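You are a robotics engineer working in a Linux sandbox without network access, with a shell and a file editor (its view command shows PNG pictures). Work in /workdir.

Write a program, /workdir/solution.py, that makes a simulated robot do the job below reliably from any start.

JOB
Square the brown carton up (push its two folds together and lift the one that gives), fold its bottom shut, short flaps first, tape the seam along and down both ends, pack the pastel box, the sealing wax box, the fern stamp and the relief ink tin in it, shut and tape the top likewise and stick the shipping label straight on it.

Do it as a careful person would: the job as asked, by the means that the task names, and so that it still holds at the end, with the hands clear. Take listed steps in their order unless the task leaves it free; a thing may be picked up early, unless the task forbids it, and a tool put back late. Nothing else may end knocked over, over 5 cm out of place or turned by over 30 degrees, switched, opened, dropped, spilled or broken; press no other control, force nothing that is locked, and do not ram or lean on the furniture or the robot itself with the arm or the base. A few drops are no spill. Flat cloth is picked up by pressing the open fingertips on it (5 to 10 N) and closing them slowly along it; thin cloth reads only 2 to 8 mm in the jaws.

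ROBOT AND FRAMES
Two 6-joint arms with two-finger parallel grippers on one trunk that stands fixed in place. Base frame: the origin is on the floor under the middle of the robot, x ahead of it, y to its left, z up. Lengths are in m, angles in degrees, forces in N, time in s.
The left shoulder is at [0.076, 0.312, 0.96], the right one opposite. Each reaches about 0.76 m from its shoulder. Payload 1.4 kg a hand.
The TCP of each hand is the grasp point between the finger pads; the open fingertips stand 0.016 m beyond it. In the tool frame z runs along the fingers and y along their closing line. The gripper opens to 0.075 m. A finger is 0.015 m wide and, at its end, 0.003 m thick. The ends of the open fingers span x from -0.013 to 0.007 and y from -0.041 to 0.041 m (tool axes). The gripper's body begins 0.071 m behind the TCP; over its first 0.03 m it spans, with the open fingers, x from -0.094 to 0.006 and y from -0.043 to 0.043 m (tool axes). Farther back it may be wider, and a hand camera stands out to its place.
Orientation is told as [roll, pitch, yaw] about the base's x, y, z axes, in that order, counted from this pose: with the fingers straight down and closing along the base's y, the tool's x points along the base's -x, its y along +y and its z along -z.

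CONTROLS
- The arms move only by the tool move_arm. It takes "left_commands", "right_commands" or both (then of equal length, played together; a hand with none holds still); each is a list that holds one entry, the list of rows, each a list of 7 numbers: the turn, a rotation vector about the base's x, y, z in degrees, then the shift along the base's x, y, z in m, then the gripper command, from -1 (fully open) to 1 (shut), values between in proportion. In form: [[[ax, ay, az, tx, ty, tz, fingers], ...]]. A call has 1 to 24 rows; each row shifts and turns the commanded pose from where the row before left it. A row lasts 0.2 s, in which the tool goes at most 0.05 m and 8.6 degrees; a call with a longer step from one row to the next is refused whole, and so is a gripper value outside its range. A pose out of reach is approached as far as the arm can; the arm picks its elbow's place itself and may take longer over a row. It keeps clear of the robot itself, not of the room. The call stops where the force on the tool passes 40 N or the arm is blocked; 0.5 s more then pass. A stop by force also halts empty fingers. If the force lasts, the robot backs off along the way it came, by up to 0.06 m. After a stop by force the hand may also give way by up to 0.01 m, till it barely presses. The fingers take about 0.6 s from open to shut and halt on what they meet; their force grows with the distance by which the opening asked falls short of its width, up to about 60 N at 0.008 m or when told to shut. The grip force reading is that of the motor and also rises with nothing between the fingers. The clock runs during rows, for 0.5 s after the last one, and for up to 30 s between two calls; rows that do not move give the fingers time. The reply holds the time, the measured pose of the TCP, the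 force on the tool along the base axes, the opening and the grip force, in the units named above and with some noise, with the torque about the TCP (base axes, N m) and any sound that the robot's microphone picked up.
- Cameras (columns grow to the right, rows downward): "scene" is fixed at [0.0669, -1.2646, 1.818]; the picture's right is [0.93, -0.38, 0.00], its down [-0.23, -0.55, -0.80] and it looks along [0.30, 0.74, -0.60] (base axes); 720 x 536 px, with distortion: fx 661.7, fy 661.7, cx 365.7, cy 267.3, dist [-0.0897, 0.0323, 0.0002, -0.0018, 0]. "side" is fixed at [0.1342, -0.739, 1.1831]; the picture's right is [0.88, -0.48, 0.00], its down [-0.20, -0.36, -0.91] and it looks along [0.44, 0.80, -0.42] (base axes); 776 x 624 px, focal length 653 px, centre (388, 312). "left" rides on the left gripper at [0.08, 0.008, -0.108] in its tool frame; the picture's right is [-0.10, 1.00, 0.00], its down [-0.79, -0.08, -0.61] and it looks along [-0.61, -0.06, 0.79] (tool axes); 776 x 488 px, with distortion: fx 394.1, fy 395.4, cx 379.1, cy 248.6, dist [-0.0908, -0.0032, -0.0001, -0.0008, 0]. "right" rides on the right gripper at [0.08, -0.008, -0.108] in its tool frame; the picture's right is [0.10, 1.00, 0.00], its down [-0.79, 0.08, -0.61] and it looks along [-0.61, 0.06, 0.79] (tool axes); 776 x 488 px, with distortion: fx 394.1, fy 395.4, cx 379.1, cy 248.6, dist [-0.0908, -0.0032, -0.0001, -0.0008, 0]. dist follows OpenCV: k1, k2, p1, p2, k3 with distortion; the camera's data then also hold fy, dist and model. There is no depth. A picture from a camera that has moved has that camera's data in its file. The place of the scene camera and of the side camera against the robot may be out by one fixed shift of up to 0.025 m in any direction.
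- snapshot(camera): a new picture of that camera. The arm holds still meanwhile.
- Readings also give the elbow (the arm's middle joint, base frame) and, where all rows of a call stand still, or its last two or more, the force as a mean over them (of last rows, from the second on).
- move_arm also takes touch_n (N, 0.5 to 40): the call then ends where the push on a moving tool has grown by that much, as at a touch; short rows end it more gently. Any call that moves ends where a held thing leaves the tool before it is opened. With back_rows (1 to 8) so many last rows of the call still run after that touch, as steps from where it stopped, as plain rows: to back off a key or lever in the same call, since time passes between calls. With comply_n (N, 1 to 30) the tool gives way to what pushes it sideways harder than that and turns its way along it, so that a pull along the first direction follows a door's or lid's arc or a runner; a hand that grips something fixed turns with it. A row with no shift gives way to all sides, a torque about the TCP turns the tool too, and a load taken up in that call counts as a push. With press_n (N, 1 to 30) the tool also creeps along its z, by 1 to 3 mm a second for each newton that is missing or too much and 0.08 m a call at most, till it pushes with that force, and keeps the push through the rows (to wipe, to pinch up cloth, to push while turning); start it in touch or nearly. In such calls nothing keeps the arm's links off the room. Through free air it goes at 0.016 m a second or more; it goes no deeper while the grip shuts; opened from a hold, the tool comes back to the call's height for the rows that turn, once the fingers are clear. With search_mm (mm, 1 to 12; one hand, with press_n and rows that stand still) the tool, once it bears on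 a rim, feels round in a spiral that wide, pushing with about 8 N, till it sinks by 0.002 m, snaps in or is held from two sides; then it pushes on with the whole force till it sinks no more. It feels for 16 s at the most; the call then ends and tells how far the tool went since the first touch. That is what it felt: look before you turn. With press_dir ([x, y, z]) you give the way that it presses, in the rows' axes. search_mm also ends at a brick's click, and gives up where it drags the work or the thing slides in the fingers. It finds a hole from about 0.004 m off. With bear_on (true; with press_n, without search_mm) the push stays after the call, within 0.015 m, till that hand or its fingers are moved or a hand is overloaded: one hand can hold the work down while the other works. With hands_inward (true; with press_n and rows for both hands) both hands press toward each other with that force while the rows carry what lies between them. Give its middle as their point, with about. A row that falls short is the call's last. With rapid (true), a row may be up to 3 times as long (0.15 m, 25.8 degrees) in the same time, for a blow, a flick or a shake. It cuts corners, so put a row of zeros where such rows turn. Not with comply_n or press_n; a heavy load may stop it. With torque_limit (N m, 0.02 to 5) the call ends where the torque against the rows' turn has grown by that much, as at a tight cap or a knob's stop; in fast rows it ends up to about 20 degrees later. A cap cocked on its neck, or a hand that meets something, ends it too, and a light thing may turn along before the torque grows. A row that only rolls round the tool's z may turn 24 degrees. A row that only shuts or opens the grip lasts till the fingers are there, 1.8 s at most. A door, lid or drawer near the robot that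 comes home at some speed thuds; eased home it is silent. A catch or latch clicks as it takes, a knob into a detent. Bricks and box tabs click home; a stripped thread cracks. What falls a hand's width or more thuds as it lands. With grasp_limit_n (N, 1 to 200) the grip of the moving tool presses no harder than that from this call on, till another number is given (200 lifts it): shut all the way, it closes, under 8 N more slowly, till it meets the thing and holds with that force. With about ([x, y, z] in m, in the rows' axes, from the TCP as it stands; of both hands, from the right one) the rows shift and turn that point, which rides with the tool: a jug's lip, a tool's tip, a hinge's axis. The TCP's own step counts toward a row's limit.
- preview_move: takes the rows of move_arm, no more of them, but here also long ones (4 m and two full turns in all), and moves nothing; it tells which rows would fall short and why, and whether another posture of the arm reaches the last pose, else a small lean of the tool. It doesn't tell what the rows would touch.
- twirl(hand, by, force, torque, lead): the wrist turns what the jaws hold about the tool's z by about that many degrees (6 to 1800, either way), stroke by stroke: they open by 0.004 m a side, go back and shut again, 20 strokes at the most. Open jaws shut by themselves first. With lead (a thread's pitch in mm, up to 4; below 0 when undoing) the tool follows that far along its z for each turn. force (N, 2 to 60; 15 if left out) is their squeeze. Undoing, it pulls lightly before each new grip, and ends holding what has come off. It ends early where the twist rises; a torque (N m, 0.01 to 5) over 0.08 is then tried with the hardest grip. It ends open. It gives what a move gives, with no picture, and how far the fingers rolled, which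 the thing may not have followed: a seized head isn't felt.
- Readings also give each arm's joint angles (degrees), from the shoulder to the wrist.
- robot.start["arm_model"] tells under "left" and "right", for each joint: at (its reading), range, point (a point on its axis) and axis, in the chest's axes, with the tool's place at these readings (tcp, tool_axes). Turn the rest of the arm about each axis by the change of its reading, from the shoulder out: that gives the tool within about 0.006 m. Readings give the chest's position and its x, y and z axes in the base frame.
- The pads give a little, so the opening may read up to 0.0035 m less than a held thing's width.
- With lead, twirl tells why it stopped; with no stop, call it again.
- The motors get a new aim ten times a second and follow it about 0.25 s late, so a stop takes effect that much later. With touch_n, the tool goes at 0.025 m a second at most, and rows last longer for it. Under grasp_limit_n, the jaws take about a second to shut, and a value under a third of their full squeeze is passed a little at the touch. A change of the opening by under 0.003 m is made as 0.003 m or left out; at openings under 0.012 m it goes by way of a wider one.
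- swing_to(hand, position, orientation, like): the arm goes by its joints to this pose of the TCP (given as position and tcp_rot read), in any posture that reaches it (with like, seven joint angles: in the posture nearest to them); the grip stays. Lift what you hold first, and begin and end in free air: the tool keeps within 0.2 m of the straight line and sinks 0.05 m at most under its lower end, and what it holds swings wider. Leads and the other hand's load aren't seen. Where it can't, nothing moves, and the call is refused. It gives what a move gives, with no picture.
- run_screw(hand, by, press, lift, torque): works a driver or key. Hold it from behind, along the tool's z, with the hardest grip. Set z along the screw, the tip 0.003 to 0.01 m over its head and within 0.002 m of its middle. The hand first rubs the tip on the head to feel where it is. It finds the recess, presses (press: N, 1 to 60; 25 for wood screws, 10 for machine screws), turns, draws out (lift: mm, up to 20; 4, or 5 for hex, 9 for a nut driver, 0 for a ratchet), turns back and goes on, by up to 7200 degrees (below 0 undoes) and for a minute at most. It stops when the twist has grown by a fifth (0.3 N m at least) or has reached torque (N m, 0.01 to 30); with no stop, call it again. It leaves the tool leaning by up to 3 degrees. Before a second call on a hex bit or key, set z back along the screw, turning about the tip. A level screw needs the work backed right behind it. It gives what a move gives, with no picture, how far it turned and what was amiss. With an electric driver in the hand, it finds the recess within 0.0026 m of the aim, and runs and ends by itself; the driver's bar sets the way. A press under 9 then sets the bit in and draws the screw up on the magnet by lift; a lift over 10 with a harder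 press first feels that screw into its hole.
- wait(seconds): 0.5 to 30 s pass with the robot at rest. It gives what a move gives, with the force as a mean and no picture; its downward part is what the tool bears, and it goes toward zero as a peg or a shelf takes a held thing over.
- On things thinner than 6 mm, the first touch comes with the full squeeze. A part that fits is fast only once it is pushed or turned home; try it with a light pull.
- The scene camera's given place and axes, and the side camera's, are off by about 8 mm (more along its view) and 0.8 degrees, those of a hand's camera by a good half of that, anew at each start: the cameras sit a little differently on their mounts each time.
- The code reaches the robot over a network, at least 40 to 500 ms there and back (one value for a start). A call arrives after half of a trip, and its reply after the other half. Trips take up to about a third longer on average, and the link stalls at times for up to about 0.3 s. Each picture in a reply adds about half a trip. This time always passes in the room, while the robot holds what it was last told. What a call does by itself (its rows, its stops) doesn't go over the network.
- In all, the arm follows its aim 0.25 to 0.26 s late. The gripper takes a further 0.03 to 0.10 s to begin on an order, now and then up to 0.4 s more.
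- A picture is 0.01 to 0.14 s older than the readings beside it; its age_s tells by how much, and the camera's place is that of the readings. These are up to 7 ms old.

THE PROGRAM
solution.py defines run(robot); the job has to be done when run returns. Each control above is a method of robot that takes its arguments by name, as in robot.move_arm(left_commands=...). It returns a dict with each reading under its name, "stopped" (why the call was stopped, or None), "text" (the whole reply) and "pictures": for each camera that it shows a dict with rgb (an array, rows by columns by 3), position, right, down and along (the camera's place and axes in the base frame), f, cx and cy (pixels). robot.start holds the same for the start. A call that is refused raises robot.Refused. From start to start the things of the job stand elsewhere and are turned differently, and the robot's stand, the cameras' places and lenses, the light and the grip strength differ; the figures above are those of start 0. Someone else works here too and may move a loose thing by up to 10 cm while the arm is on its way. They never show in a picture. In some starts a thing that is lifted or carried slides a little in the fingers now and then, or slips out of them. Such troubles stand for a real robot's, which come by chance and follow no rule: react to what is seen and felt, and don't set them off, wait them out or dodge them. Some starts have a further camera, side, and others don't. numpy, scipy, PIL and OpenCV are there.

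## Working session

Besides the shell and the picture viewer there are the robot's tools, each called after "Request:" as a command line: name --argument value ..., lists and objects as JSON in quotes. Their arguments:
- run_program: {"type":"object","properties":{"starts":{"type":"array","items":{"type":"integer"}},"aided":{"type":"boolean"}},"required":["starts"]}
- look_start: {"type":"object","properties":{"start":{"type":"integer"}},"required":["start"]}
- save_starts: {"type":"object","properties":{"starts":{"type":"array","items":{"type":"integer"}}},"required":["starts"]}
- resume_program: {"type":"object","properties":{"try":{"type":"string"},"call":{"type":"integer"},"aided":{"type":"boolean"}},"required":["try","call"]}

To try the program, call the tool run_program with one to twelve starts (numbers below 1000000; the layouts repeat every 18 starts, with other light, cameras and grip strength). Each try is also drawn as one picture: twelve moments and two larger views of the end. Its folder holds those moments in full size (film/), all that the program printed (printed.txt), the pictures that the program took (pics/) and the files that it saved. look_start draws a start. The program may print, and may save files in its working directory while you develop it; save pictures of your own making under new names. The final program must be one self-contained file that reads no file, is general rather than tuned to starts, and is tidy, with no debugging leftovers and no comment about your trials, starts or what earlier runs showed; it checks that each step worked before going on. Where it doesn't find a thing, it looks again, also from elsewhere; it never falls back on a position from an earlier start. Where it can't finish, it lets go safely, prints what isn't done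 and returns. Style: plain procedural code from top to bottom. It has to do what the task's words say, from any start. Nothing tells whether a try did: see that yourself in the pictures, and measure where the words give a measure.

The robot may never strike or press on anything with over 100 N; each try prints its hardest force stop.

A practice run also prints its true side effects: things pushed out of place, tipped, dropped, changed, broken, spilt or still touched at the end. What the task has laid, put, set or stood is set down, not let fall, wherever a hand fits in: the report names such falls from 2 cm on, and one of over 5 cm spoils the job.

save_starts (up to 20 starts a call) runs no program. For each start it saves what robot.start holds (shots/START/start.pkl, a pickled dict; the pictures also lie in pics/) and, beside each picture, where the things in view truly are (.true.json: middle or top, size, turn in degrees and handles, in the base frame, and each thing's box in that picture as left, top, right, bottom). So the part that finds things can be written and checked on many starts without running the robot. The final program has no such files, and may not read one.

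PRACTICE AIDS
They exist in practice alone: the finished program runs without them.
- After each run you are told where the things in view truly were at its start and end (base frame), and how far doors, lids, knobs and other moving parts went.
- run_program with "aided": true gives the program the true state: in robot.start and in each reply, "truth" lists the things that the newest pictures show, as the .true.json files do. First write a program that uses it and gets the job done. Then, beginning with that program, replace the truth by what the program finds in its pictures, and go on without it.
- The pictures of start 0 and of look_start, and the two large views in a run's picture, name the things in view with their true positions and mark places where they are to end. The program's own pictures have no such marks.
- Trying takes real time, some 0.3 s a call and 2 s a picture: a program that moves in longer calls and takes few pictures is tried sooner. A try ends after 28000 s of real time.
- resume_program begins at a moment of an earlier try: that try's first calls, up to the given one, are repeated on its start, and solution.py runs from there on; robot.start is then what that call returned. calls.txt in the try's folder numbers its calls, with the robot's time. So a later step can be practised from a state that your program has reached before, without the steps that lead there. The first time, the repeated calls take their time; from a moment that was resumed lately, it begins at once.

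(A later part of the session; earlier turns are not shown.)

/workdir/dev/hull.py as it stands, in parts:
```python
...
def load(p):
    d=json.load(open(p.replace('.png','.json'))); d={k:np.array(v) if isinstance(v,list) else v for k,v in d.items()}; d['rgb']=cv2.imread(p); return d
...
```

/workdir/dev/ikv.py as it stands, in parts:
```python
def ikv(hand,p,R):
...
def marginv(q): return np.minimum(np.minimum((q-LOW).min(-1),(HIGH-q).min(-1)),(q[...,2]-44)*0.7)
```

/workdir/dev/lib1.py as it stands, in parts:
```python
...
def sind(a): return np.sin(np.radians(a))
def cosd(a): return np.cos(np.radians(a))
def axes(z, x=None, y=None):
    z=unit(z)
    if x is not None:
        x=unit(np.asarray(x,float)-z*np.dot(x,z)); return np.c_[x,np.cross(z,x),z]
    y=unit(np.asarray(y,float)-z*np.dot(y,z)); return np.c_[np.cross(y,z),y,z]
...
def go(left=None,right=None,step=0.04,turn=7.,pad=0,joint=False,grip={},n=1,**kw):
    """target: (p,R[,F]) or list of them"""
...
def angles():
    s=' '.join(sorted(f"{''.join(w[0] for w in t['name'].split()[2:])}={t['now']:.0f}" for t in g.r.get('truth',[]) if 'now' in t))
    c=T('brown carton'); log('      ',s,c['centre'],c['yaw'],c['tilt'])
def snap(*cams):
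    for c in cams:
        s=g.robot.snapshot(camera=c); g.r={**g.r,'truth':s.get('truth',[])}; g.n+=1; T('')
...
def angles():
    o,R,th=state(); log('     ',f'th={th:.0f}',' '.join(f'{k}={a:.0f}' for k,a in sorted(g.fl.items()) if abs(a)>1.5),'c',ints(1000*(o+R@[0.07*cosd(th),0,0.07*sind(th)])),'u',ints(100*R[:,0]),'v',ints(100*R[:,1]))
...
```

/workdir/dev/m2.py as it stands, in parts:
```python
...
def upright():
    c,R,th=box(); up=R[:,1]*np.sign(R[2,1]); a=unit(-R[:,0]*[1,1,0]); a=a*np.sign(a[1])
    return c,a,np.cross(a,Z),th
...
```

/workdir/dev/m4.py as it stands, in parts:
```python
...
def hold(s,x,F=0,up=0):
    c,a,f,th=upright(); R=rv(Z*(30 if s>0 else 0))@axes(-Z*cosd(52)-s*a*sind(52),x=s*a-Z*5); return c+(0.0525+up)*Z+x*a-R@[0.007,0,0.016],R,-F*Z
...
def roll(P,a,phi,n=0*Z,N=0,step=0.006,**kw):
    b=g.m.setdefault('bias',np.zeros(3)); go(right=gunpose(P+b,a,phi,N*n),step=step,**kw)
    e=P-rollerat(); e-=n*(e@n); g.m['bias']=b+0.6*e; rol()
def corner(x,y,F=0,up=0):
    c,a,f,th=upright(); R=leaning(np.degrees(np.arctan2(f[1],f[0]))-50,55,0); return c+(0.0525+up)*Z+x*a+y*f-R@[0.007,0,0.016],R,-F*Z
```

View /workdir/start0/pics/000_side.png

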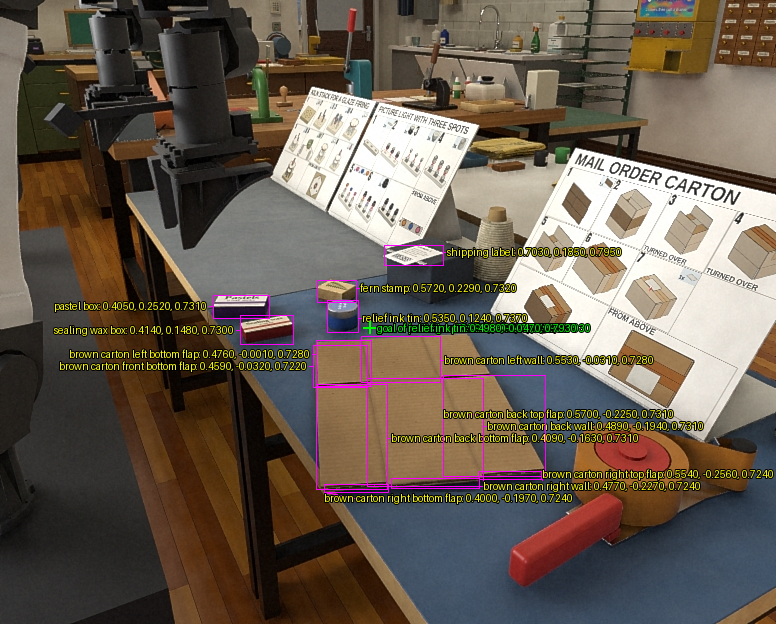

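```bash
cd /workdir && ls runs/040_start0 runs/040_start0/pics && cat runs/040_start0/*.txt | cut -c1-260 | tail -70
```

```text
runs/040_start0:
calls.txt
film
film.png
hist.pkl
log.txt
pics
printed.txt
solution.py

runs/040_start0/pics:
159_scene.json
159_scene.png
170_left.json
170_left.png
174_left.json
174_left.png
182_side.json
182_side.png
183_scene.json
183_scene.png
187_side.json
187_side.png
188_left.json
188_left.png
189_scene.json
189_scene.png
194_side.json
194_side.png
195_left.json
195_left.png
196_scene.json
196_scene.png
      roller -115,-1,39 ('-122,-1,40', 57) F 0,-2,2 
      th=90 bb=90 bt=2 fb=90 ft=2 lb=90 rb=90 c 481,-35,841 u -29,-96,0 v 0,0,-100
t232.2 R 410,-272,1043 e-1,2,1/1 F-3,-2,2 w21.8
      roller -117,-1,54 ('-122,-1,56', 59) F -2,-2,2 
      th=90 bb=90 bt=2 fb=90 ft=2 lb=90 rb=90 c 481,-35,841 u -29,-96,0 v 0,0,-100
t234.2 R 417,-261,1063 e1,1,-4/1 F-1,-1,1 w21.8
      roller -114,0,65 ('-118,1,69', 63) F -1,-1,1 
      th=90 bb=90 bt=2 fb=90 ft=2 lb=90 rb=90 c 481,-35,841 u -29,-96,0 v 0,0,-100
t236.3 R 426,-235,1075 e2,0,-3/0 F-1,-1,1 w21.8
      roller -96,2,70 ('-99,1,74', 66) F -1,-1,1 
      th=90 bb=90 bt=2 fb=90 ft=2 lb=90 rb=90 c 481,-35,841 u -29,-96,0 v 0,0,-100
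   TEXT ['heard: rip']
t237.7 R 425,-230,1066 e0,-1,-6/1 F0,0,-2 w21.8
      roller -95,-3,60 ('-97,-3,64', 67) F 0,0,-2 
      th=90 bb=90 bt=2 fb=90 ft=2 lb=90 rb=90 c 481,-35,841 u -29,-96,0 v 0,0,-100
   TEXT ['heard: rip']
t239.5 R 432,-210,1065 e-1,-2,-7/1 F-1,0,-3 w21.8
      roller -74,0,58 ('-75,-2,64', 67) F 0,-1,-3 
      th=90 bb=90 bt=2 fb=90 ft=2 lb=90 rb=90 c 481,-35,841 u -29,-96,0 v 0,0,-100
   TEXT ['heard: rip']
t241.3 R 440,-188,1065 e0,-1,-7/1 F-1,0,-3 w21.8
      roller -50,0,59 ('-52,-3,63', 67) F 0,-1,-3 
      th=90 bb=90 bt=2 fb=90 ft=2 lb=90 rb=90 c 481,-35,841 u -29,-96,0 v 0,0,-100
   TEXT ['heard: rip']
t243.9 L 485,3,924 e-3,1,-5/1 F0,0,1 w44.0
      th=90 bb=90 bt=2 fb=90 ft=2 lb=90 rb=90 c 481,-35,841 u -29,-96,0 v 0,0,-100
t245.5 L 450,79,929 e-1,3,0/0 F1,-1,-1
t247.1 L 456,80,911 e5,4,3/1 F0,-2,-10
      th=90 bb=90 bt=2 fb=90 ft=2 lb=90 rb=90 c 481,-35,841 u -29,-96,0 v 0,0,-100
   TEXT ['heard: rip']
t250.0 R 449,-158,1065 e0,-1,-7/1 F-2,-1,-1 w21.8
      roller -19,1,59 ('-19,-2,64', 66) F -1,-2,-1 
      th=90 bb=90 bt=2 fb=90 ft=2 lb=90 rb=90 c 482,-35,841 u -29,-96,0 v 0,0,-100
t252.1 R 457,-131,1065 e1,-2,-7/1 F-1,0,-2 w21.8
      roller 10,1,59 ('12,-1,64', 66) F -1,-1,-2 
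      th=90 bb=90 bt=2 fb=90 ft=2 lb=90 rb=90 c 482,-35,841 u -29,-96,0 v 0,0,-100
t254.2 R 466,-102,1066 e1,-1,-6/1 F-1,0,-2 w21.8
      roller 40,0,59 ('41,-3,64', 66) F -1,-1,-2 
      th=90 bb=90 bt=2 fb=90 ft=2 lb=90 rb=90 c 482,-35,841 u -29,-96,0 v 0,0,-100
t256.4 R 474,-75,1066 e0,-3,-6/1 F-1,-1,-2 w21.8
      roller 68,-1,60 ('70,-3,64', 66) F -1,-1,-2 
      th=90 bb=90 bt=2 fb=90 ft=2 lb=90 rb=90 c 482,-35,841 u -29,-96,0 v 0,0,-100
   TEXT ['heard: snap']
t258.3 R 481,-53,1066 e1,-2,-6/1 F-1,0,-2 w21.8
      roller 91,0,60 ('93,-3,64', 66) F -1,-1,-2 
      th=90 bb=90 bt=2 fb=90 ft=2 lb=90 rb=90 c 482,-35,841 u -29,-96,0 v 0,0,-100
t260.0 R 486,-38,1069 e1,0,-4/1 F-2,-1,1 w21.8
      roller 111,1,66 ('113,-3,68', 65) F -1,-1,1 
      th=90 bb=90 bt=2 fb=90 ft=2 lb=90 rb=90 c 482,-35,841 u -29,-96,0 v 0,0,-100
t263.1 R 489,-22,1069 e1,0,-3/0 F-1,-1,1 w21.8
      roller 127,0,65 ('128,-4,68', 65) F -1,-1,1 
      th=90 bb=90 bt=2 fb=90 ft=2 lb=90 rb=90 c 482,-35,841 u -29,-96,0 v 0,0,-100
t265.3 R 496,1,1071 e1,0,-1/0 F-1,0,0 w21.8
      roller 151,0,67 ('151,-3,68', 65) F 0,0,0 
      th=90 bb=90 bt=2 fb=90 ft=2 lb=90 rb=90 c 482,-35,841 u -29,-96,0 v 0,0,-100
t267.2 R 501,19,1069 e0,0,-2/0 F-1,0,0 w21.8
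      roller 170,-1,65 ('170,-6,66', 66) F -1,0,0 
      th=90 bb=90 bt=2 fb=90 ft=2 lb=90 rb=90 c 482,-35,841 u -29,-96,0 v 0,0,-100
t271.7 R 496,-3,1049 e2,2,1/1 F-1,-1,1 w21.8
      roller 175,0,68 ('177,-6,69', 55) F -1,0,1 
      th=90 bb=90 bt=2 fb=90 ft=2 lb=90 rb=90 c 482,-35,841 u -29,-96,0 v 0,0,-100
t274.1 R 489,-26,1027 e2,1,6/1 F1,0,-1 w21.8
      roller 173,1,74 ('175,-4,75', 45) F 1,0,-1 
      th=90 bb=90 bt=2 fb=90 ft=2 lb=90 rb=90 c 482,-35,841 u -29,-96,0 v 0,0,-100
t276.6 R 486,-40,1012 e5,4,26/6 F3,3,-3 w21.8
      roller 179,5,100 ('180,1,104', 30) F 3,2,-3 
      th=90 bb=90 bt=3 fb=90 lb=90 rb=90 c 483,-33,843 u -29,-96,2 v -1,-2,-100
t278.2 R 488,-29,1010 e7,3,36/8 F7,7,-5 w21.8
      roller 191,5,103 ('191,3,108', 28) F 9,5,-5 
      th=90 bb=90 bt=3 fb=90 lb=90 rb=90 c 485,-31,845 u -29,-96,4 v -1,-3,-100
```

```bash
cd /workdir && cat dev/ikv.py; cat dev/mock.py; python3 - <<'E'
import json,glob
for s in range(18):
    t={}
    for f in glob.glob(f'shots/{s}/pics/*.true.json'):
        d=json.load(open(f)); d=d if isinstance(d,list) else d.get('things',d)
        for e in d: t[e['name']]=e
    print(s,{k.split()[-1] if 'carton' not in k else 'C':(round(v['centre'][0],2),round(v['centre'][1],2),round(v.get('yaw',0))) for k,v in t.items() if 'centre' in v and (k=='brown carton' or 'carton' not in k)})
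E
```

```text
def ikv(hand,p,R):
    s = 1 if hand=='right' else -1
    W = p - 0.1664*R[...,2] - 0.044*R[...,0] - np.array([0.06, -0.3*s, 0.96])
    az = np.arctan2(W[...,1], W[...,0]); e=np.stack([np.cos(az),np.sin(az),0*az],-1); n=np.stack([-e[...,1],e[...,0],0*az],-1); z=R[...,2]
    dot=lambda a,b:(a*b).sum(-1)
    sw=np.arcsin(np.clip(dot(z,n),-1,1)); pitch=np.arctan2(-z[...,2],dot(z,e)); cp,sp=np.cos(pitch)[...,None],np.sin(pitch)[...,None]
    u=cp*e-sp*Z; dn=-sp*e-cp*Z; roll=np.arctan2(dot(R[...,1],-dn),dot(R[...,0],dn))
    V=W-0.074*u-0.02*e; r,h=dot(V,e),V[...,2]; d=np.hypot(r,h); a,b=0.264,np.hypot(.245,.06)
    el=np.arccos(np.clip((d*d-a*a-b*b)/(2*a*b),-1,1)); q2=np.arctan2(r,h)-np.arctan2(b*np.sin(el),a+b*np.cos(el)); q3=el+np.arctan2(.06,.245); q4=pitch-q2-(q3-np.pi/2)
    return np.degrees(np.stack([s*az,q2,q3,q4,np.pi/2-s*sw,s*roll],-1))
def marginv(q): return np.minimum(np.minimum((q-LOW).min(-1),(HIGH-q).min(-1)),(q[...,2]-44)*0.7)
import sys,os,pickle,numpy as np,importlib.util
sys.path.insert(0,'/workdir/dev'); from truth import truth
RUN=sys.argv[1] if 'start' in sys.argv[1] else None; s=int(sys.argv[1].split('start')[-1]); d=f'/tmp/mock_start{s}'; os.makedirs(d,exist_ok=True); os.chdir(d)
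spec=importlib.util.spec_from_file_location('sol','/workdir/solution.py'); S=importlib.util.module_from_spec(spec); spec.loader.exec_module(S)
class Robot:
    class Refused(Exception): pass
    def __init__(o):
        if RUN:
            t=float([l.split()[1] for l in open(f'/workdir/runs/{RUN}/calls.txt') if l.split()[0]==sys.argv[2]][0])
            o.start=min(pickle.load(open(f'/workdir/runs/{RUN}/hist.pkl','rb')),key=lambda e:abs(e[0]['t']-t))[0]
        else: o.start=pickle.load(open(f'/workdir/shots/{s}/start.pkl','rb')); o.start['truth']=list(truth(s).values())
        o.start['truth']=list(o.start['truth'])+[dict(name='red tape gun',yaw=10,handles=[[0.52,-0.39,0.749]])]
        o.r=dict(o.start); o.r['text']=''
    def move_arm(o,**k):
        for h in ('left','right'):
            if h+'_commands' in k:
                p=np.array(o.r[h+'_position']); R=S.rpy(o.r[h+'_tcp_rot'])
                for r in k[h+'_commands'][0]:
                    p=p+r[3:6]; R=S.rv(r[:3])@R; q=S.ik(h,p,R)
                    pass
                o.r[h+'_position']=p; o.r[h+'_tcp_rot']=S.torpy(R); o.r[h+'_joint angles']=np.insert(q,2,0)
        return dict(o.r)
    def snapshot(o,camera): return dict(o.r)
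    def wait(o,seconds): return dict(o.r)
S.settle=lambda *a,**k:None
S.run(Robot())

print(''.join(l for l in open('log.txt') if any(k in l for k in ('WARN','FAIL','fit','NO M','note'))),'calls',S.g.n)
0 {'C': (0.54, -0.06, -111), 'box': (0.41, 0.15, -4), 'stamp': (0.57, 0.23, -149), 'tin': (0.54, 0.12, 62), 'label': (0.7, 0.18, -78)}
1 {'C': (0.41, -0.11, -71), 'box': (0.35, 0.09, 68), 'stamp': (0.43, 0.19, -158), 'tin': (0.45, 0.11, -83), 'label': (0.57, 0.15, -117), 'feeder': (0.61, 0.14, -117)}
2 {'C': (0.47, -0.22, -73), 'box': (0.57, -0.02, 123), 'stamp': (0.59, 0.08, 62), 'tin': (0.71, -0.16, 98), 'label': (0.67, 0.03, -95)}
3 {'C': (0.49, -0.26, -93), 'box': (0.45, -0.05, -168), 'stamp': (0.55, 0.06, -73), 'tin': (0.72, -0.14, 14), 'label': (0.7, -0.0, -103)}
4 {'C': (0.37, -0.15, -93), 'box': (0.43, 0.19, 39), 'stamp': (0.31, 0.09, 36), 'tin': (0.41, 0.07, 120), 'label': (0.54, 0.07, -75)}
5 {'C': (0.39, -0.05, -63), 'box': (0.41, 0.16, -97), 'stamp': (0.44, 0.25, 176), 'tin': (0.51, 0.14, -107), 'label': (0.58, 0.19, -85)}
6 {'C': (0.35, -0.13, -85), 'box': (0.43, 0.06, -89), 'stamp': (0.44, 0.17, 106), 'tin': (0.35, 0.04, -140), 'label': (0.58, 0.16, -86)}
7 {'C': (0.52, -0.14, -123), 'box': (0.55, 0.08, 8), 'stamp': (0.49, 0.2, -137), 'tin': (0.37, 0.19, -38), 'label': (0.64, 0.08, -78)}
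8 {'C': (0.47, -0.09, -63), 'box': (0.5, 0.18, -103), 'stamp': (0.55, 0.28, -41), 'tin': (0.34, 0.12, 9), 'label': (0.62, 0.15, -92)}
9 {'C': (0.3, -0.18, -76), 'box': (0.37, 0.15, 88), 'stamp': (0.44, 0.01, -23), 'tin': (0.35, 0.03, -22), 'label': (0.56, 0.07, -95)}
10 {'C': (0.48, -0.12, -85), 'box': (0.33, 0.06, -16), 'stamp': (0.5, 0.12, 88), 'tin': (0.41, 0.11, -91), 'label': (0.59, 0.15, -115)}
11 {'C': (0.34, -0.12, -71), 'box': (0.44, 0.18, 179), 'stamp': (0.44, 0.08, 97), 'tin': (0.26, 0.06, 93), 'label': (0.53, 0.09, -90)}
12 {'C': (0.52, -0.15, -92), 'box': (0.33, -0.0, -115), 'stamp': (0.45, 0.09, -144), 'tin': (0.33, -0.1, -53), 'label': (0.54, 0.04, -81)}
13 {'C': (0.48, -0.11, -142), 'box': (0.43, 0.13, 164), 'stamp': (0.64, 0.11, 32), 'tin': (0.56, 0.04, 6), 'label': (0.67, 0.01, -135)}
14 {'C': (0.49, -0.06, -86), 'box': (0.44, 0.2, -154), 'stamp': (0.42, 0.3, 71), 'tin': (0.55, 0.13, -79), 'label': (0.64, 0.18, -87), 'feeder': (0.68, 0.18, -87)}
15 {'C': (0.44, -0.17, -108), 'box': (0.31, 0.04, 2), 'stamp': (0.41, 0.14, -95), 'tin': (0.3, -0.03, -106), 'label': (0.52, 0.11, -97), 'feeder': (0.56, 0.1, -97)}
16 {'C': (0.41, -0.17, -81), 'box': (0.26, 0.02, -70), 'stamp': (0.44, 0.14, -149), 'tin': (0.36, 0.0, -28), 'label': (0.52, 0.07, -83)}
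17 {'C': (0.36, -0.08, -136), 'box': (0.55, 0.09, 74), 'stamp': (0.56, -0.1, -99), 'tin': (0.46, 0.04, -41), 'label': (0.61, 0.01, -125)}
```

View /workdir/view/layouts.jpg

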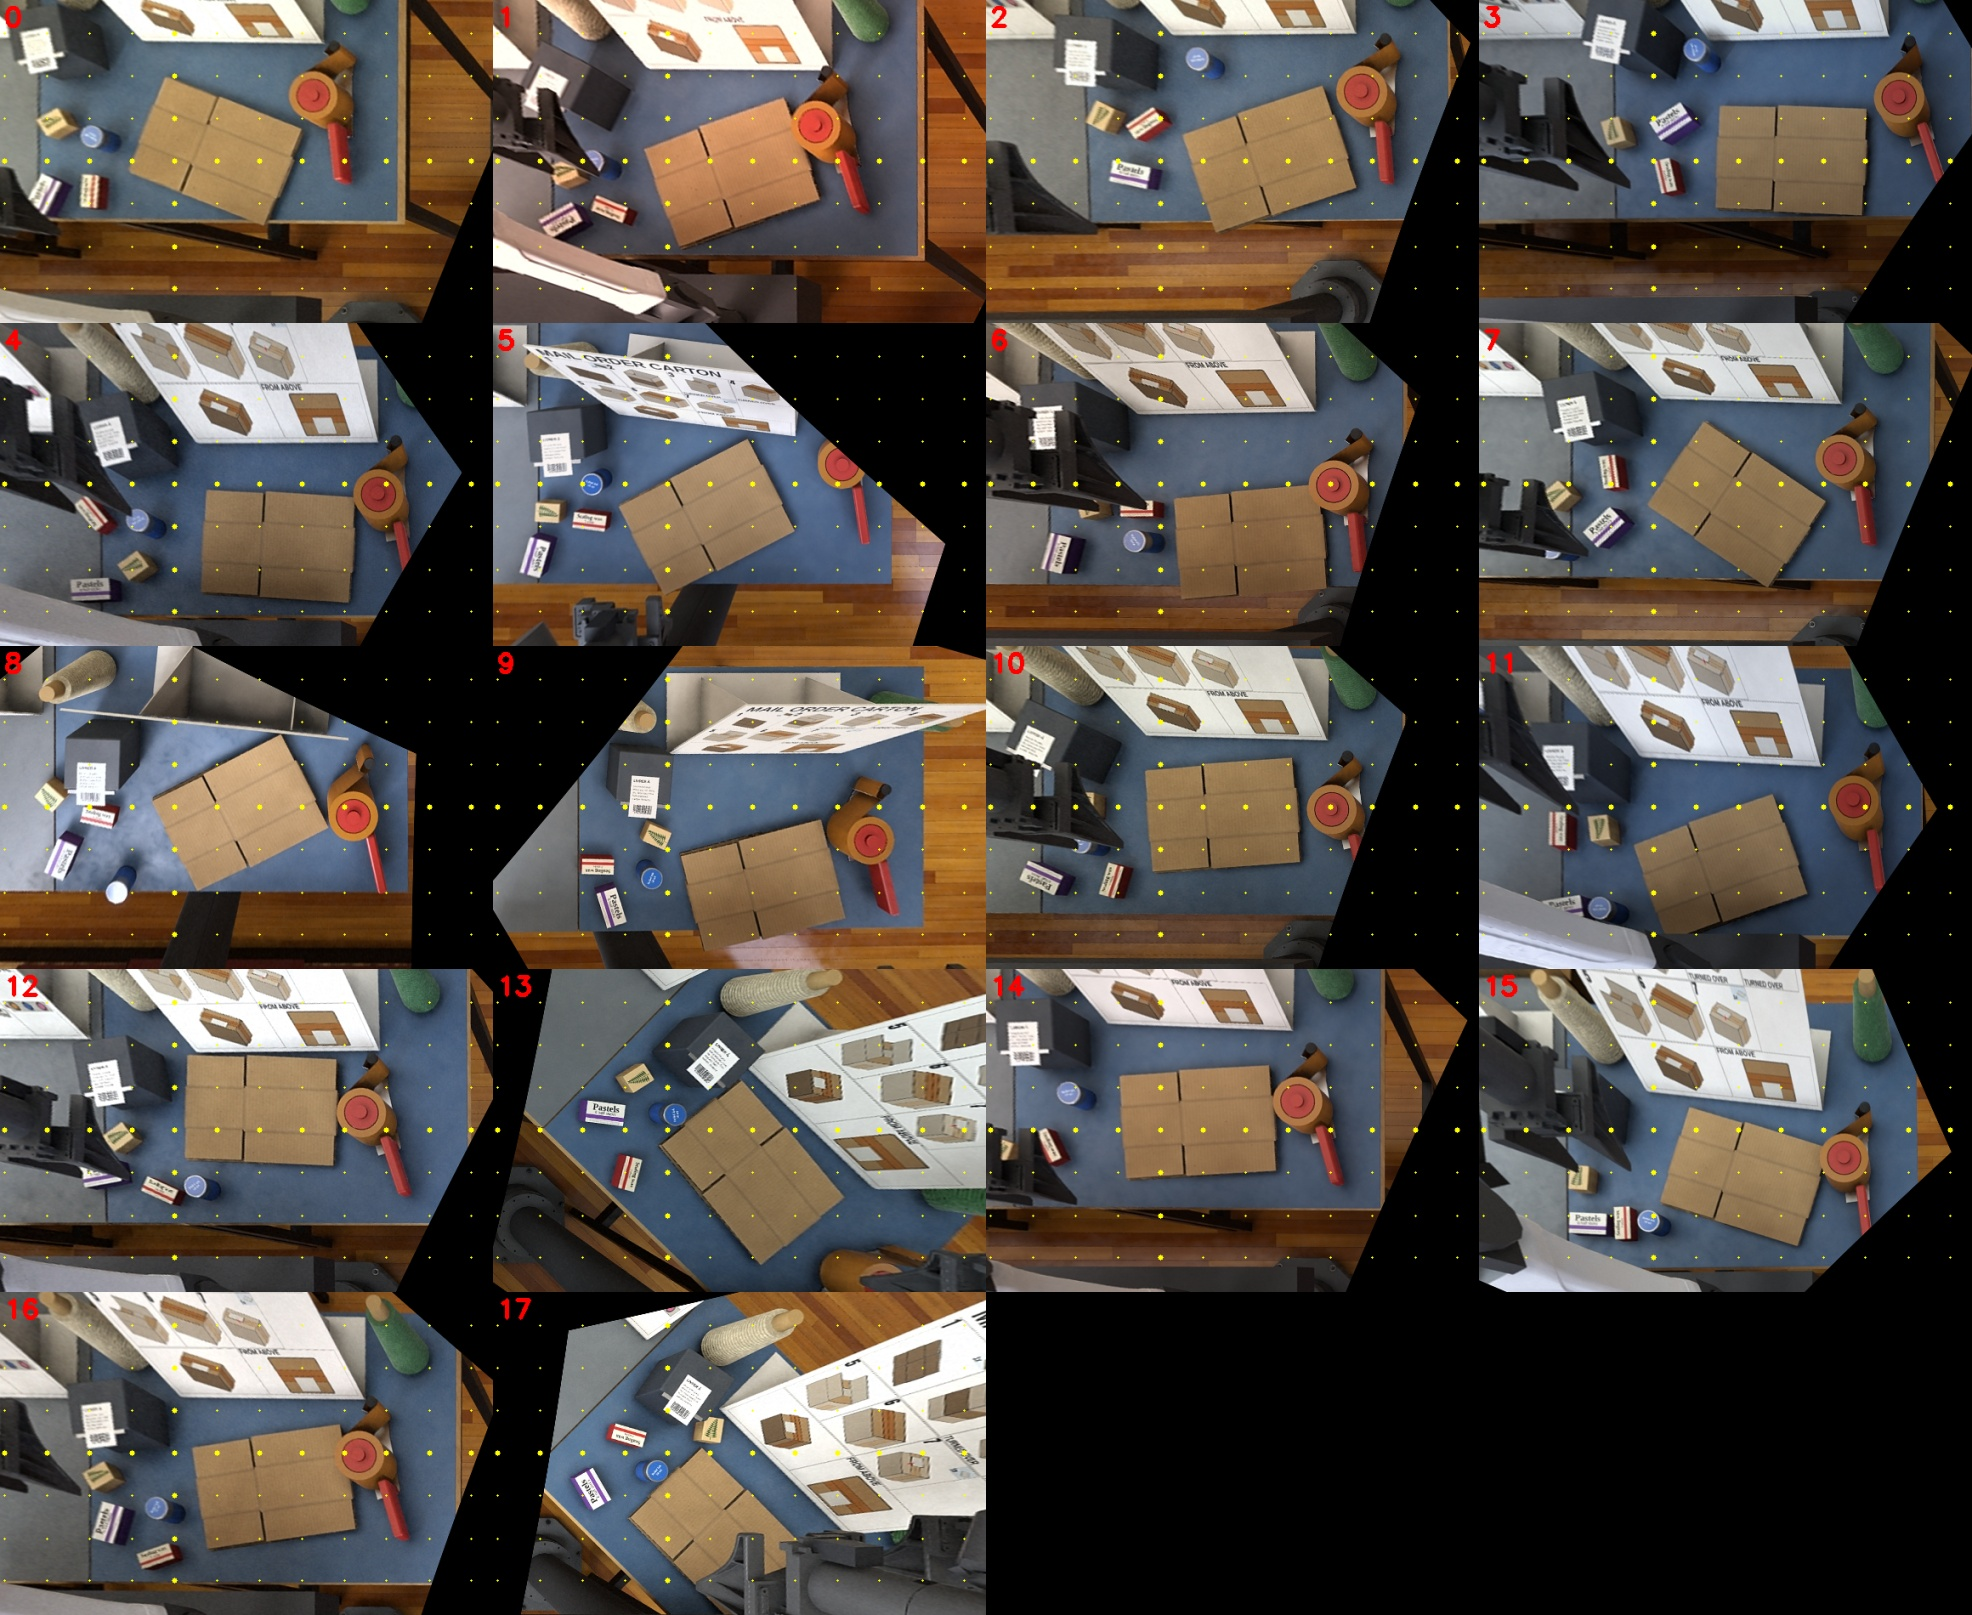

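```bash
cd /workdir && cat > /tmp/r1.py <<'E'
exec(open('dev/lib1.py').read()); exec(open('dev/ikv.py').read())
ROLLER=np.array([0.295,-0.032,0])
def gunM(a,phi):
    gx=a*cosd(phi)-Z*sind(phi); gy=-a*sind(phi)-Z*cosd(phi); return np.c_[gx,gy,np.cross(gx,gy)]
def best(c,psi,flip,al,hx,stations):
    a=np.array([-sind(psi),cosd(psi),0]); Rg=axes(X*cosd(al)-Z*sind(al),y=flip*Y); pg=np.array([hx,0,-0.004]); out=[]
    for (x,z,phis) in stations:
        M=np.array([gunM(a,p) for p in phis]); P=c+x*a+z*Z+M@(pg-ROLLER); m=marginv(ikv('right',P,M@Rg)); i=m.argmax(); out.append((m[i],phis[i]))
    return out
ST=[(-0.119,0.0,[50,65,80]),(-0.11,0.065,[55,65,80]),(0,0.065,[60,75,90,105]),(0.105,0.065,[90,105,120]),(0.119,0.005,[128])]
for zc in (0.841,0.772):
  print('zc',zc)
  for psi in (-30,-15,0,15,30,45,60,75,90,105):
    row=[]
    for flip in (1,-1):
        b=[]
        for cx in (0.46,):
          for cy in (-0.2,-0.1,0,0.1):
            for al in range(45,126,10):
                o=best(np.array([cx,cy,zc]),psi,flip,al,0.09,ST); b.append((round(min(m for m,_ in o)),cx,cy,al))
        b.sort(reverse=True); row.append(b[:3])
    print(psi,row)
E
python3 /tmp/r1.py
```

```text
zc 0.841
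-30 [[(-21, 0.46, 0, 85), (-21, 0.46, -0.1, 75), (-25, 0.46, -0.1, 65)], [(8, 0.46, -0.2, 95), (5, 0.46, -0.2, 85), (1, 0.46, -0.2, 105)]]
-15 [[(-21, 0.46, 0.1, 75), (-21, 0.46, 0.1, 65), (-21, 0.46, 0, 65)], [(19, 0.46, -0.2, 85), (13, 0.46, -0.2, 95), (11, 0.46, -0.1, 95)]]
0 [[(-21, 0.46, 0.1, 55), (-23, 0.46, 0.1, 45), (-25, 0.46, 0.1, 65)], [(29, 0.46, -0.2, 85), (25, 0.46, -0.2, 75), (24, 0.46, -0.2, 95)]]
15 [[(-28, 0.46, -0.2, 115), (-28, 0.46, -0.2, 105), (-30, 0.46, -0.2, 95)], [(41, 0.46, -0.2, 85), (35, 0.46, -0.2, 75), (34, 0.46, -0.1, 85)]]
30 [[(-28, 0.46, -0.1, 115), (-28, 0.46, -0.1, 105), (-29, 0.46, -0.1, 125)], [(47, 0.46, -0.1, 85), (39, 0.46, -0.1, 75), (37, 0.46, 0, 85)]]
45 [[(-30, 0.46, 0.1, 105), (-30, 0.46, 0, 105), (-31, 0.46, 0.1, 115)], [(38, 0.46, 0.1, 95), (36, 0.46, 0, 85), (34, 0.46, -0.1, 85)]]
60 [[(-19, 0.46, -0.2, 65), (-21, 0.46, -0.2, 55), (-22, 0.46, -0.2, 75)], [(26, 0.46, 0, 95), (23, 0.46, 0.1, 95), (21, 0.46, 0, 85)]]
75 [[(-13, 0.46, -0.2, 85), (-21, 0.46, -0.1, 75), (-21, 0.46, -0.1, 65)], [(11, 0.46, 0, 95), (6, 0.46, 0.1, 105), (5, 0.46, -0.1, 95)]]
90 [[(-21, 0.46, 0.1, 65), (-21, 0.46, 0.1, 55), (-21, 0.46, 0.1, 45)], [(-21, 0.46, 0.1, 105), (-21, 0.46, 0.1, 95), (-21, 0.46, 0.1, 85)]]
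105 [[(-21, 0.46, 0.1, 75), (-21, 0.46, 0.1, 65), (-21, 0.46, 0.1, 55)], [(-21, 0.46, 0.1, 95), (-21, 0.46, 0.1, 85), (-21, 0.46, 0.1, 75)]]
zc 0.772
-30 [[(-21, 0.46, 0, 85), (-21, 0.46, -0.1, 75), (-21, 0.46, -0.1, 65)], [(4, 0.46, -0.2, 85), (-2, 0.46, -0.2, 95), (-21, 0.46, 0, 85)]]
-15 [[(-21, 0.46, 0.1, 75), (-21, 0.46, 0.1, 65), (-21, 0.46, 0, 65)], [(17, 0.46, -0.2, 75), (10, 0.46, -0.2, 85), (3, 0.46, -0.1, 85)]]
0 [[(-21, 0.46, 0.1, 55), (-23, 0.46, 0.1, 45), (-25, 0.46, 0.1, 65)], [(25, 0.46, -0.2, 75), (25, 0.46, -0.2, 65), (22, 0.46, -0.2, 85)]]
15 [[(-28, 0.46, -0.2, 105), (-30, 0.46, -0.2, 95), (-32, 0.46, -0.1, 95)], [(35, 0.46, -0.2, 75), (33, 0.46, -0.2, 65), (33, 0.46, -0.2, 55)]]
30 [[(-28, 0.46, -0.1, 105), (-29, 0.46, -0.1, 115), (-30, 0.46, -0.1, 95)], [(41, 0.46, -0.1, 75), (37, 0.46, -0.1, 65), (35, 0.46, 0, 85)]]
45 [[(-30, 0.46, 0.1, 105), (-30, 0.46, 0, 105), (-31, 0.46, 0.1, 115)], [(36, 0.46, 0.1, 85), (36, 0.46, 0, 75), (35, 0.46, -0.1, 75)]]
60 [[(-19, 0.46, -0.2, 65), (-21, 0.46, -0.2, 55), (-22, 0.46, -0.2, 75)], [(24, 0.46, 0, 85), (23, 0.46, 0.1, 85), (19, 0.46, 0, 75)]]
75 [[(-13, 0.46, -0.2, 85), (-21, 0.46, -0.1, 75), (-21, 0.46, -0.1, 65)], [(9, 0.46, 0, 85), (8, 0.46, 0.1, 95), (-1, 0.46, -0.1, 85)]]
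90 [[(-21, 0.46, 0.1, 65), (-21, 0.46, 0.1, 55), (-21, 0.46, 0.1, 45)], [(-21, 0.46, 0.1, 105), (-21, 0.46, 0.1, 95), (-21, 0.46, 0.1, 85)]]
105 [[(-21, 0.46, 0.1, 75), (-21, 0.46, 0.1, 65), (-21, 0.46, 0.1, 55)], [(-21, 0.46, 0.1, 95), (-21, 0.46, 0.1, 85), (-21, 0.46, 0.1, 75)]]
```

```bash
cd /workdir && cat > dev/e26.py <<'E'
def main():
    c,a,f,th=upright()
    roll(c-0.118*a,a,55,a,4,0.004)
    for z in (0.02,0.04): roll(c-0.118*a+z*Z,a,55,a,4)
    roll(c-0.118*a+0.046*Z,a,55,a,2)
    roll(c-0.119*a+0.058*Z,a,58)
    roll(c-0.113*a+0.068*Z,a,62)
    roll(c-0.100*a+0.068*Z,a,65)
    roll(c-0.098*a+0.065*Z,a,65,-Z,4)
    for x in (-0.075,-0.05): roll(c+x*a+0.065*Z,a,65,-Z,7)
    go(left=[hold(1,0,0,0.005),hold(1,0.03,0,0.02)]); angles()
    go(left=corner(0.09,-0.056,0,0.02),grip={'left':1}); go(left=corner(0.09,-0.056,8),n=3); angles()
    for x in (-0.02,0.01,0.04,0.07,0.09): roll(c+x*a+0.065*Z,a,65,-Z,7)
    roll(c+0.098*a+0.065*Z,a,70,-Z,4)
    roll(c+0.105*a+0.075*Z,a,80); snap('left')
    roll(c+0.135*a+0.075*Z,a,90); snap('side','left')
    roll(c+0.14*a+0.05*Z,a,95)
    roll(c+0.14*a+0.025*Z,a,95); snap('side','left')
    roll(c+0.14*a+0.01*Z,a,95); snap('left')
    roll(c+0.15*a+0.07*Z,a,85)
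    roll(c+0.15*a+0.15*Z,a,75)
    roll(c+0.1*a+0.18*Z+0.05*f,a,65)
    snap('side','left','scene')
E
cat dev/lib1.py dev/m2.py dev/m3.py dev/m4.py dev/e26.py > solution.py; python3 dev/mock.py 037_start0 121
```

```text
   WARN ('right', array([ 46.,  45.,  32.,  43., 146.,  40.]))
FAIL reach
 calls 141
```

Request:
resume_program --try "037_start0" --call 121 --aided true

```text
start 0: the program ran to its end; ended at 263 s after 19 calls; force stops 0; side effects: order carton front bottom is still touched; order gun is still touched; picture: runs/041_start0/film.png
truly, at the start (base frame, m): brown carton middle [0.54, -0.063, 0.722], turned -111.0 degrees; pastel box middle [0.405, 0.252, 0.731], turned -26.0 degrees; brown carton inside top [0.498, -0.047, 0.793], turned -111.0 degrees; sealing wax box middle [0.414, 0.148, 0.73], turned -4.0 degrees; fern stamp middle [0.572, 0.229, 0.732], turned -149.0 degrees; relief ink tin middle [0.535, 0.124, 0.737], turned 62.0 degrees; shipping label middle [0.703, 0.185, 0.795], turned -78.0 degrees; brown carton back bottom flap middle [0.409, -0.163, 0.731], turned to 0.0 degrees (shut 90.0, open 0.0); brown carton front bottom flap middle [0.459, -0.032, 0.722], turned to 0.0 degrees (shut 90.0, open 0.0); brown carton right bottom flap middle [0.4, -0.197, 0.724], turned to -0.0 degrees (shut 90.0, open 0.0); brown carton left bottom flap middle [0.476, -0.001, 0.728], turned to 0.0 degrees (shut 90.0, open 0.0); brown carton back wall middle [0.489, -0.194, 0.731], turned to 178.0 degrees (shut 90.0, open 0.0); brown carton right wall middle [0.477, -0.227, 0.724], turned to 2.0 degrees (shut 90.0, open 0.0); brown carton left wall middle [0.553, -0.031, 0.728], turned to 2.0 degrees (shut 90.0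, open 0.0); brown carton back top flap middle [0.57, -0.225, 0.731], turned to 0.0 degrees (shut 90.0, open 0.0); brown carton right top flap middle [0.554, -0.256, 0.724], turned to -0.0 degrees (shut 90.0, open 0.0)
truly, at the end (base frame, m): brown carton middle [0.463, 0.158, 0.841], turned -91.0 degrees; pastel box middle [0.405, 0.252, 0.731], turned -26.0 degrees; brown carton inside top [0.535, 0.157, 0.886], turned -91.0 degrees; sealing wax box middle [0.414, 0.148, 0.73], turned -4.0 degrees; shipping label middle [0.703, 0.185, 0.795], turned -78.0 degrees; brown carton front bottom flap middle [0.499, 0.157, 0.892], turned to 89.9 degrees (shut 90.0, open 0.0); brown carton right bottom flap middle [0.535, 0.085, 0.888], turned to 89.7 degrees (shut 90.0, open 0.0); red tape gun middle [0.51, -0.009, 0.937], turned -154.0 degrees; brown carton right wall middle [0.534, 0.05, 0.841], turned to 89.6 degrees (shut 90.0, open 0.0); brown carton back bottom flap middle [0.571, 0.156, 0.892], turned to 89.8 degrees (shut 90.0, open 0.0); brown carton left bottom flap middle [0.536, 0.228, 0.888], turned to 89.7 degrees (shut 90.0, open 0.0); brown carton front top flap middle [0.464, 0.158, 0.755], turned to 0.5 degrees (shut 90.0, open 0.0); brown carton back wall middle [0.607, 0.155, 0.841], turned to 90.4 degrees (shut 90.0, open 0.0); brown carton right top flap middle [0.534, 0.05, 0.759], turned to -0.0 degrees (shut 90.0, open 0.0); brown carton left wall middle [0.537, 0.263, 0.841], turned to 89.6 degrees (shut 90.0, open 0.0); brown carton back top flap middle [0.606, 0.155, 0.755], turned to 1.4 degrees (shut 90.0, open 0.0)
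truly, parts that move: brown carton back bottom flap turns from 90 (shut) to 0 (open) degrees: 0 at the start, 0 to 90.3 on the way, 89.8 at the end; brown carton front bottom flap turns from 90 (shut) to 0 (open) degrees: 0 at the start, 0 to 90.3 on the way, 89.9 at the end; brown carton right bottom flap turns from 90 (shut) to 0 (open) degrees: -0 at the start, -0 to 90 on the way, 89.7 at the end; brown carton left bottom flap turns from 90 (shut) to 0 (open) degrees: 0 at the start, 0 to 90 on the way, 89.7 at the end; brown carton back wall turns from 90 (shut) to 0 (open) degrees: 178 at the start, 90.4 to 178 on the way, 90.4 at the end; brown carton right wall turns from 90 (shut) to 0 (open) degrees: 2 at the start, 2 to 89.6 on the way, 89.6 at the end; brown carton left wall turns from 90 (shut) to 0 (open) degrees: 2 at the start, 2 to 89.6 on the way, 89.6 at the end; brown carton back top flap turns from 90 (shut) to 0 (open) degrees: 0 at the start, 0 to 2.4 on the way, 1.4 at the end
```

```bash
cd /workdir && dev/lg | sed -E 's/th=90 bb=90//; s/lb=90 rb=90//' | cut -c1-200; dev/pics "" 0.6 3
```

```text
/workdir/runs/041_start0
resumed /workdir/runs/037_start0/hist.pkl 223.6 223.6 TEXT ['heard: rip']
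t226.2 R e1,1,3/1 F-2,2,2 roller -114,3,5 ('-122,4,4', 56) F 1,-2,2   bt=2 fb=90 ft=2  c 481,-35,841 u -29,-96,0
t227.8 R e0,3,1/1 F-2,2,3 roller -114,-3,19 ('-122,-2,20', 56) F 1,-2,3   bt=2 fb=90 ft=2  c 481,-35,841 u -29,-96,0
t229.6 R e-1,3,-2/1 F-2,2,2 roller -114,-3,37 ('-122,-1,37', 57) F 1,-2,2   bt=2 fb=90 ft=2  c 481,-35,841 u -29,-96,0
t231.0 R e-1,2,1/1 F-2,0,2 roller -115,0,46 ('-120,0,49', 56) F -1,-2,2   bt=2 fb=90 ft=2  c 481,-35,841 u -29,-96,0
t232.8 R e-1,1,1/1 F-2,-1,1 roller -118,3,59 ('-122,1,63', 59) F -1,-1,1   bt=2 fb=90 ft=2  c 481,-35,841 u -29,-96,0
t234.8 R e1,1,-3/0 F-1,0,0 roller -112,0,63 ('-117,0,66', 63) F -1,-1,0   bt=2 fb=90 ft=2  c 481,-35,841 u -29,-96,0
t236.6 R e1,1,-3/0 F-2,-1,2 roller -100,0,66 ('-104,-1,70', 66) F -1,-2,2   bt=2 fb=90 ft=2  c 481,-35,841 u -29,-96,0 TEXT ['heard: rip, snap']
t238.1 R e-8,-7,-32/7 F-2,0,1 roller -125,-19,26 ('-129,-22,29', 72) F -1,-2,1   bt=2 fb=90 ft=2  c 481,-35,841 u -29,-96,0
t240.6 R e-25,-13,-64/16 F-1,0,2 roller -118,-40,-14 ('-123,-40,-11', 79) F -1,-1,2   bt=2 fb=90 ft=2  c 481,-35,841 u -29,-96,0
t243.6 R e-33,-36,-80/23 F-1,2,2 roller -116,-21,-36 ('-121,-22,-34', 86) F 2,-1,2   bt=2 fb=90 ft=2  c 481,-35,841 u -29,-96,0
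t245.4 L e-2,3,-7/1 F0,0,1  fb=90  c 490,-9,841 u -34,-94,0
t247.0 L e2,3,-2/0 F1,-2,-2
t248.6 L e2,1,1/1 F0,-1,-10  fb=90  c 491,-7,841 u -34,-94,0
t252.0 R e-35,-48,-84/27 F0,4,2 roller -118,-26,-46 ('-122,-34,-43', 90) F 3,-1,2   fb=90  c 506,6,843 u -22,-98,2
t255.3 R e-31,-50,-86/27 F0,4,1 roller -119,-25,-48 ('-122,-39,-44', 91) F 4,0,1   fb=90  c 523,62,841 u -15,-99,0
t257.9 R e-27,-51,-85/27 F0,3,1 roller -121,-24,-47 ('-122,-40,-44', 90) F 3,0,1   fb=90  c 532,110,841 u -8,-100,0
t260.3 R e-23,-51,-85/27 F0,4,0 roller -122,-20,-48 ('-123,-44,-45', 91) F 4,0,0   fb=90  c 535,145,841 u -2,-100,0
t262.4 R e-22,-58,-85/29 F0,4,1 roller -122,-20,-49 ('-122,-43,-47', 92) F 4,0,1   fb=90  c 535,156,841 u -1,-100,0 WARN ('right', array([ 49.,  62.,  13.,  51., 145.,  47.]))FAIL reach
```

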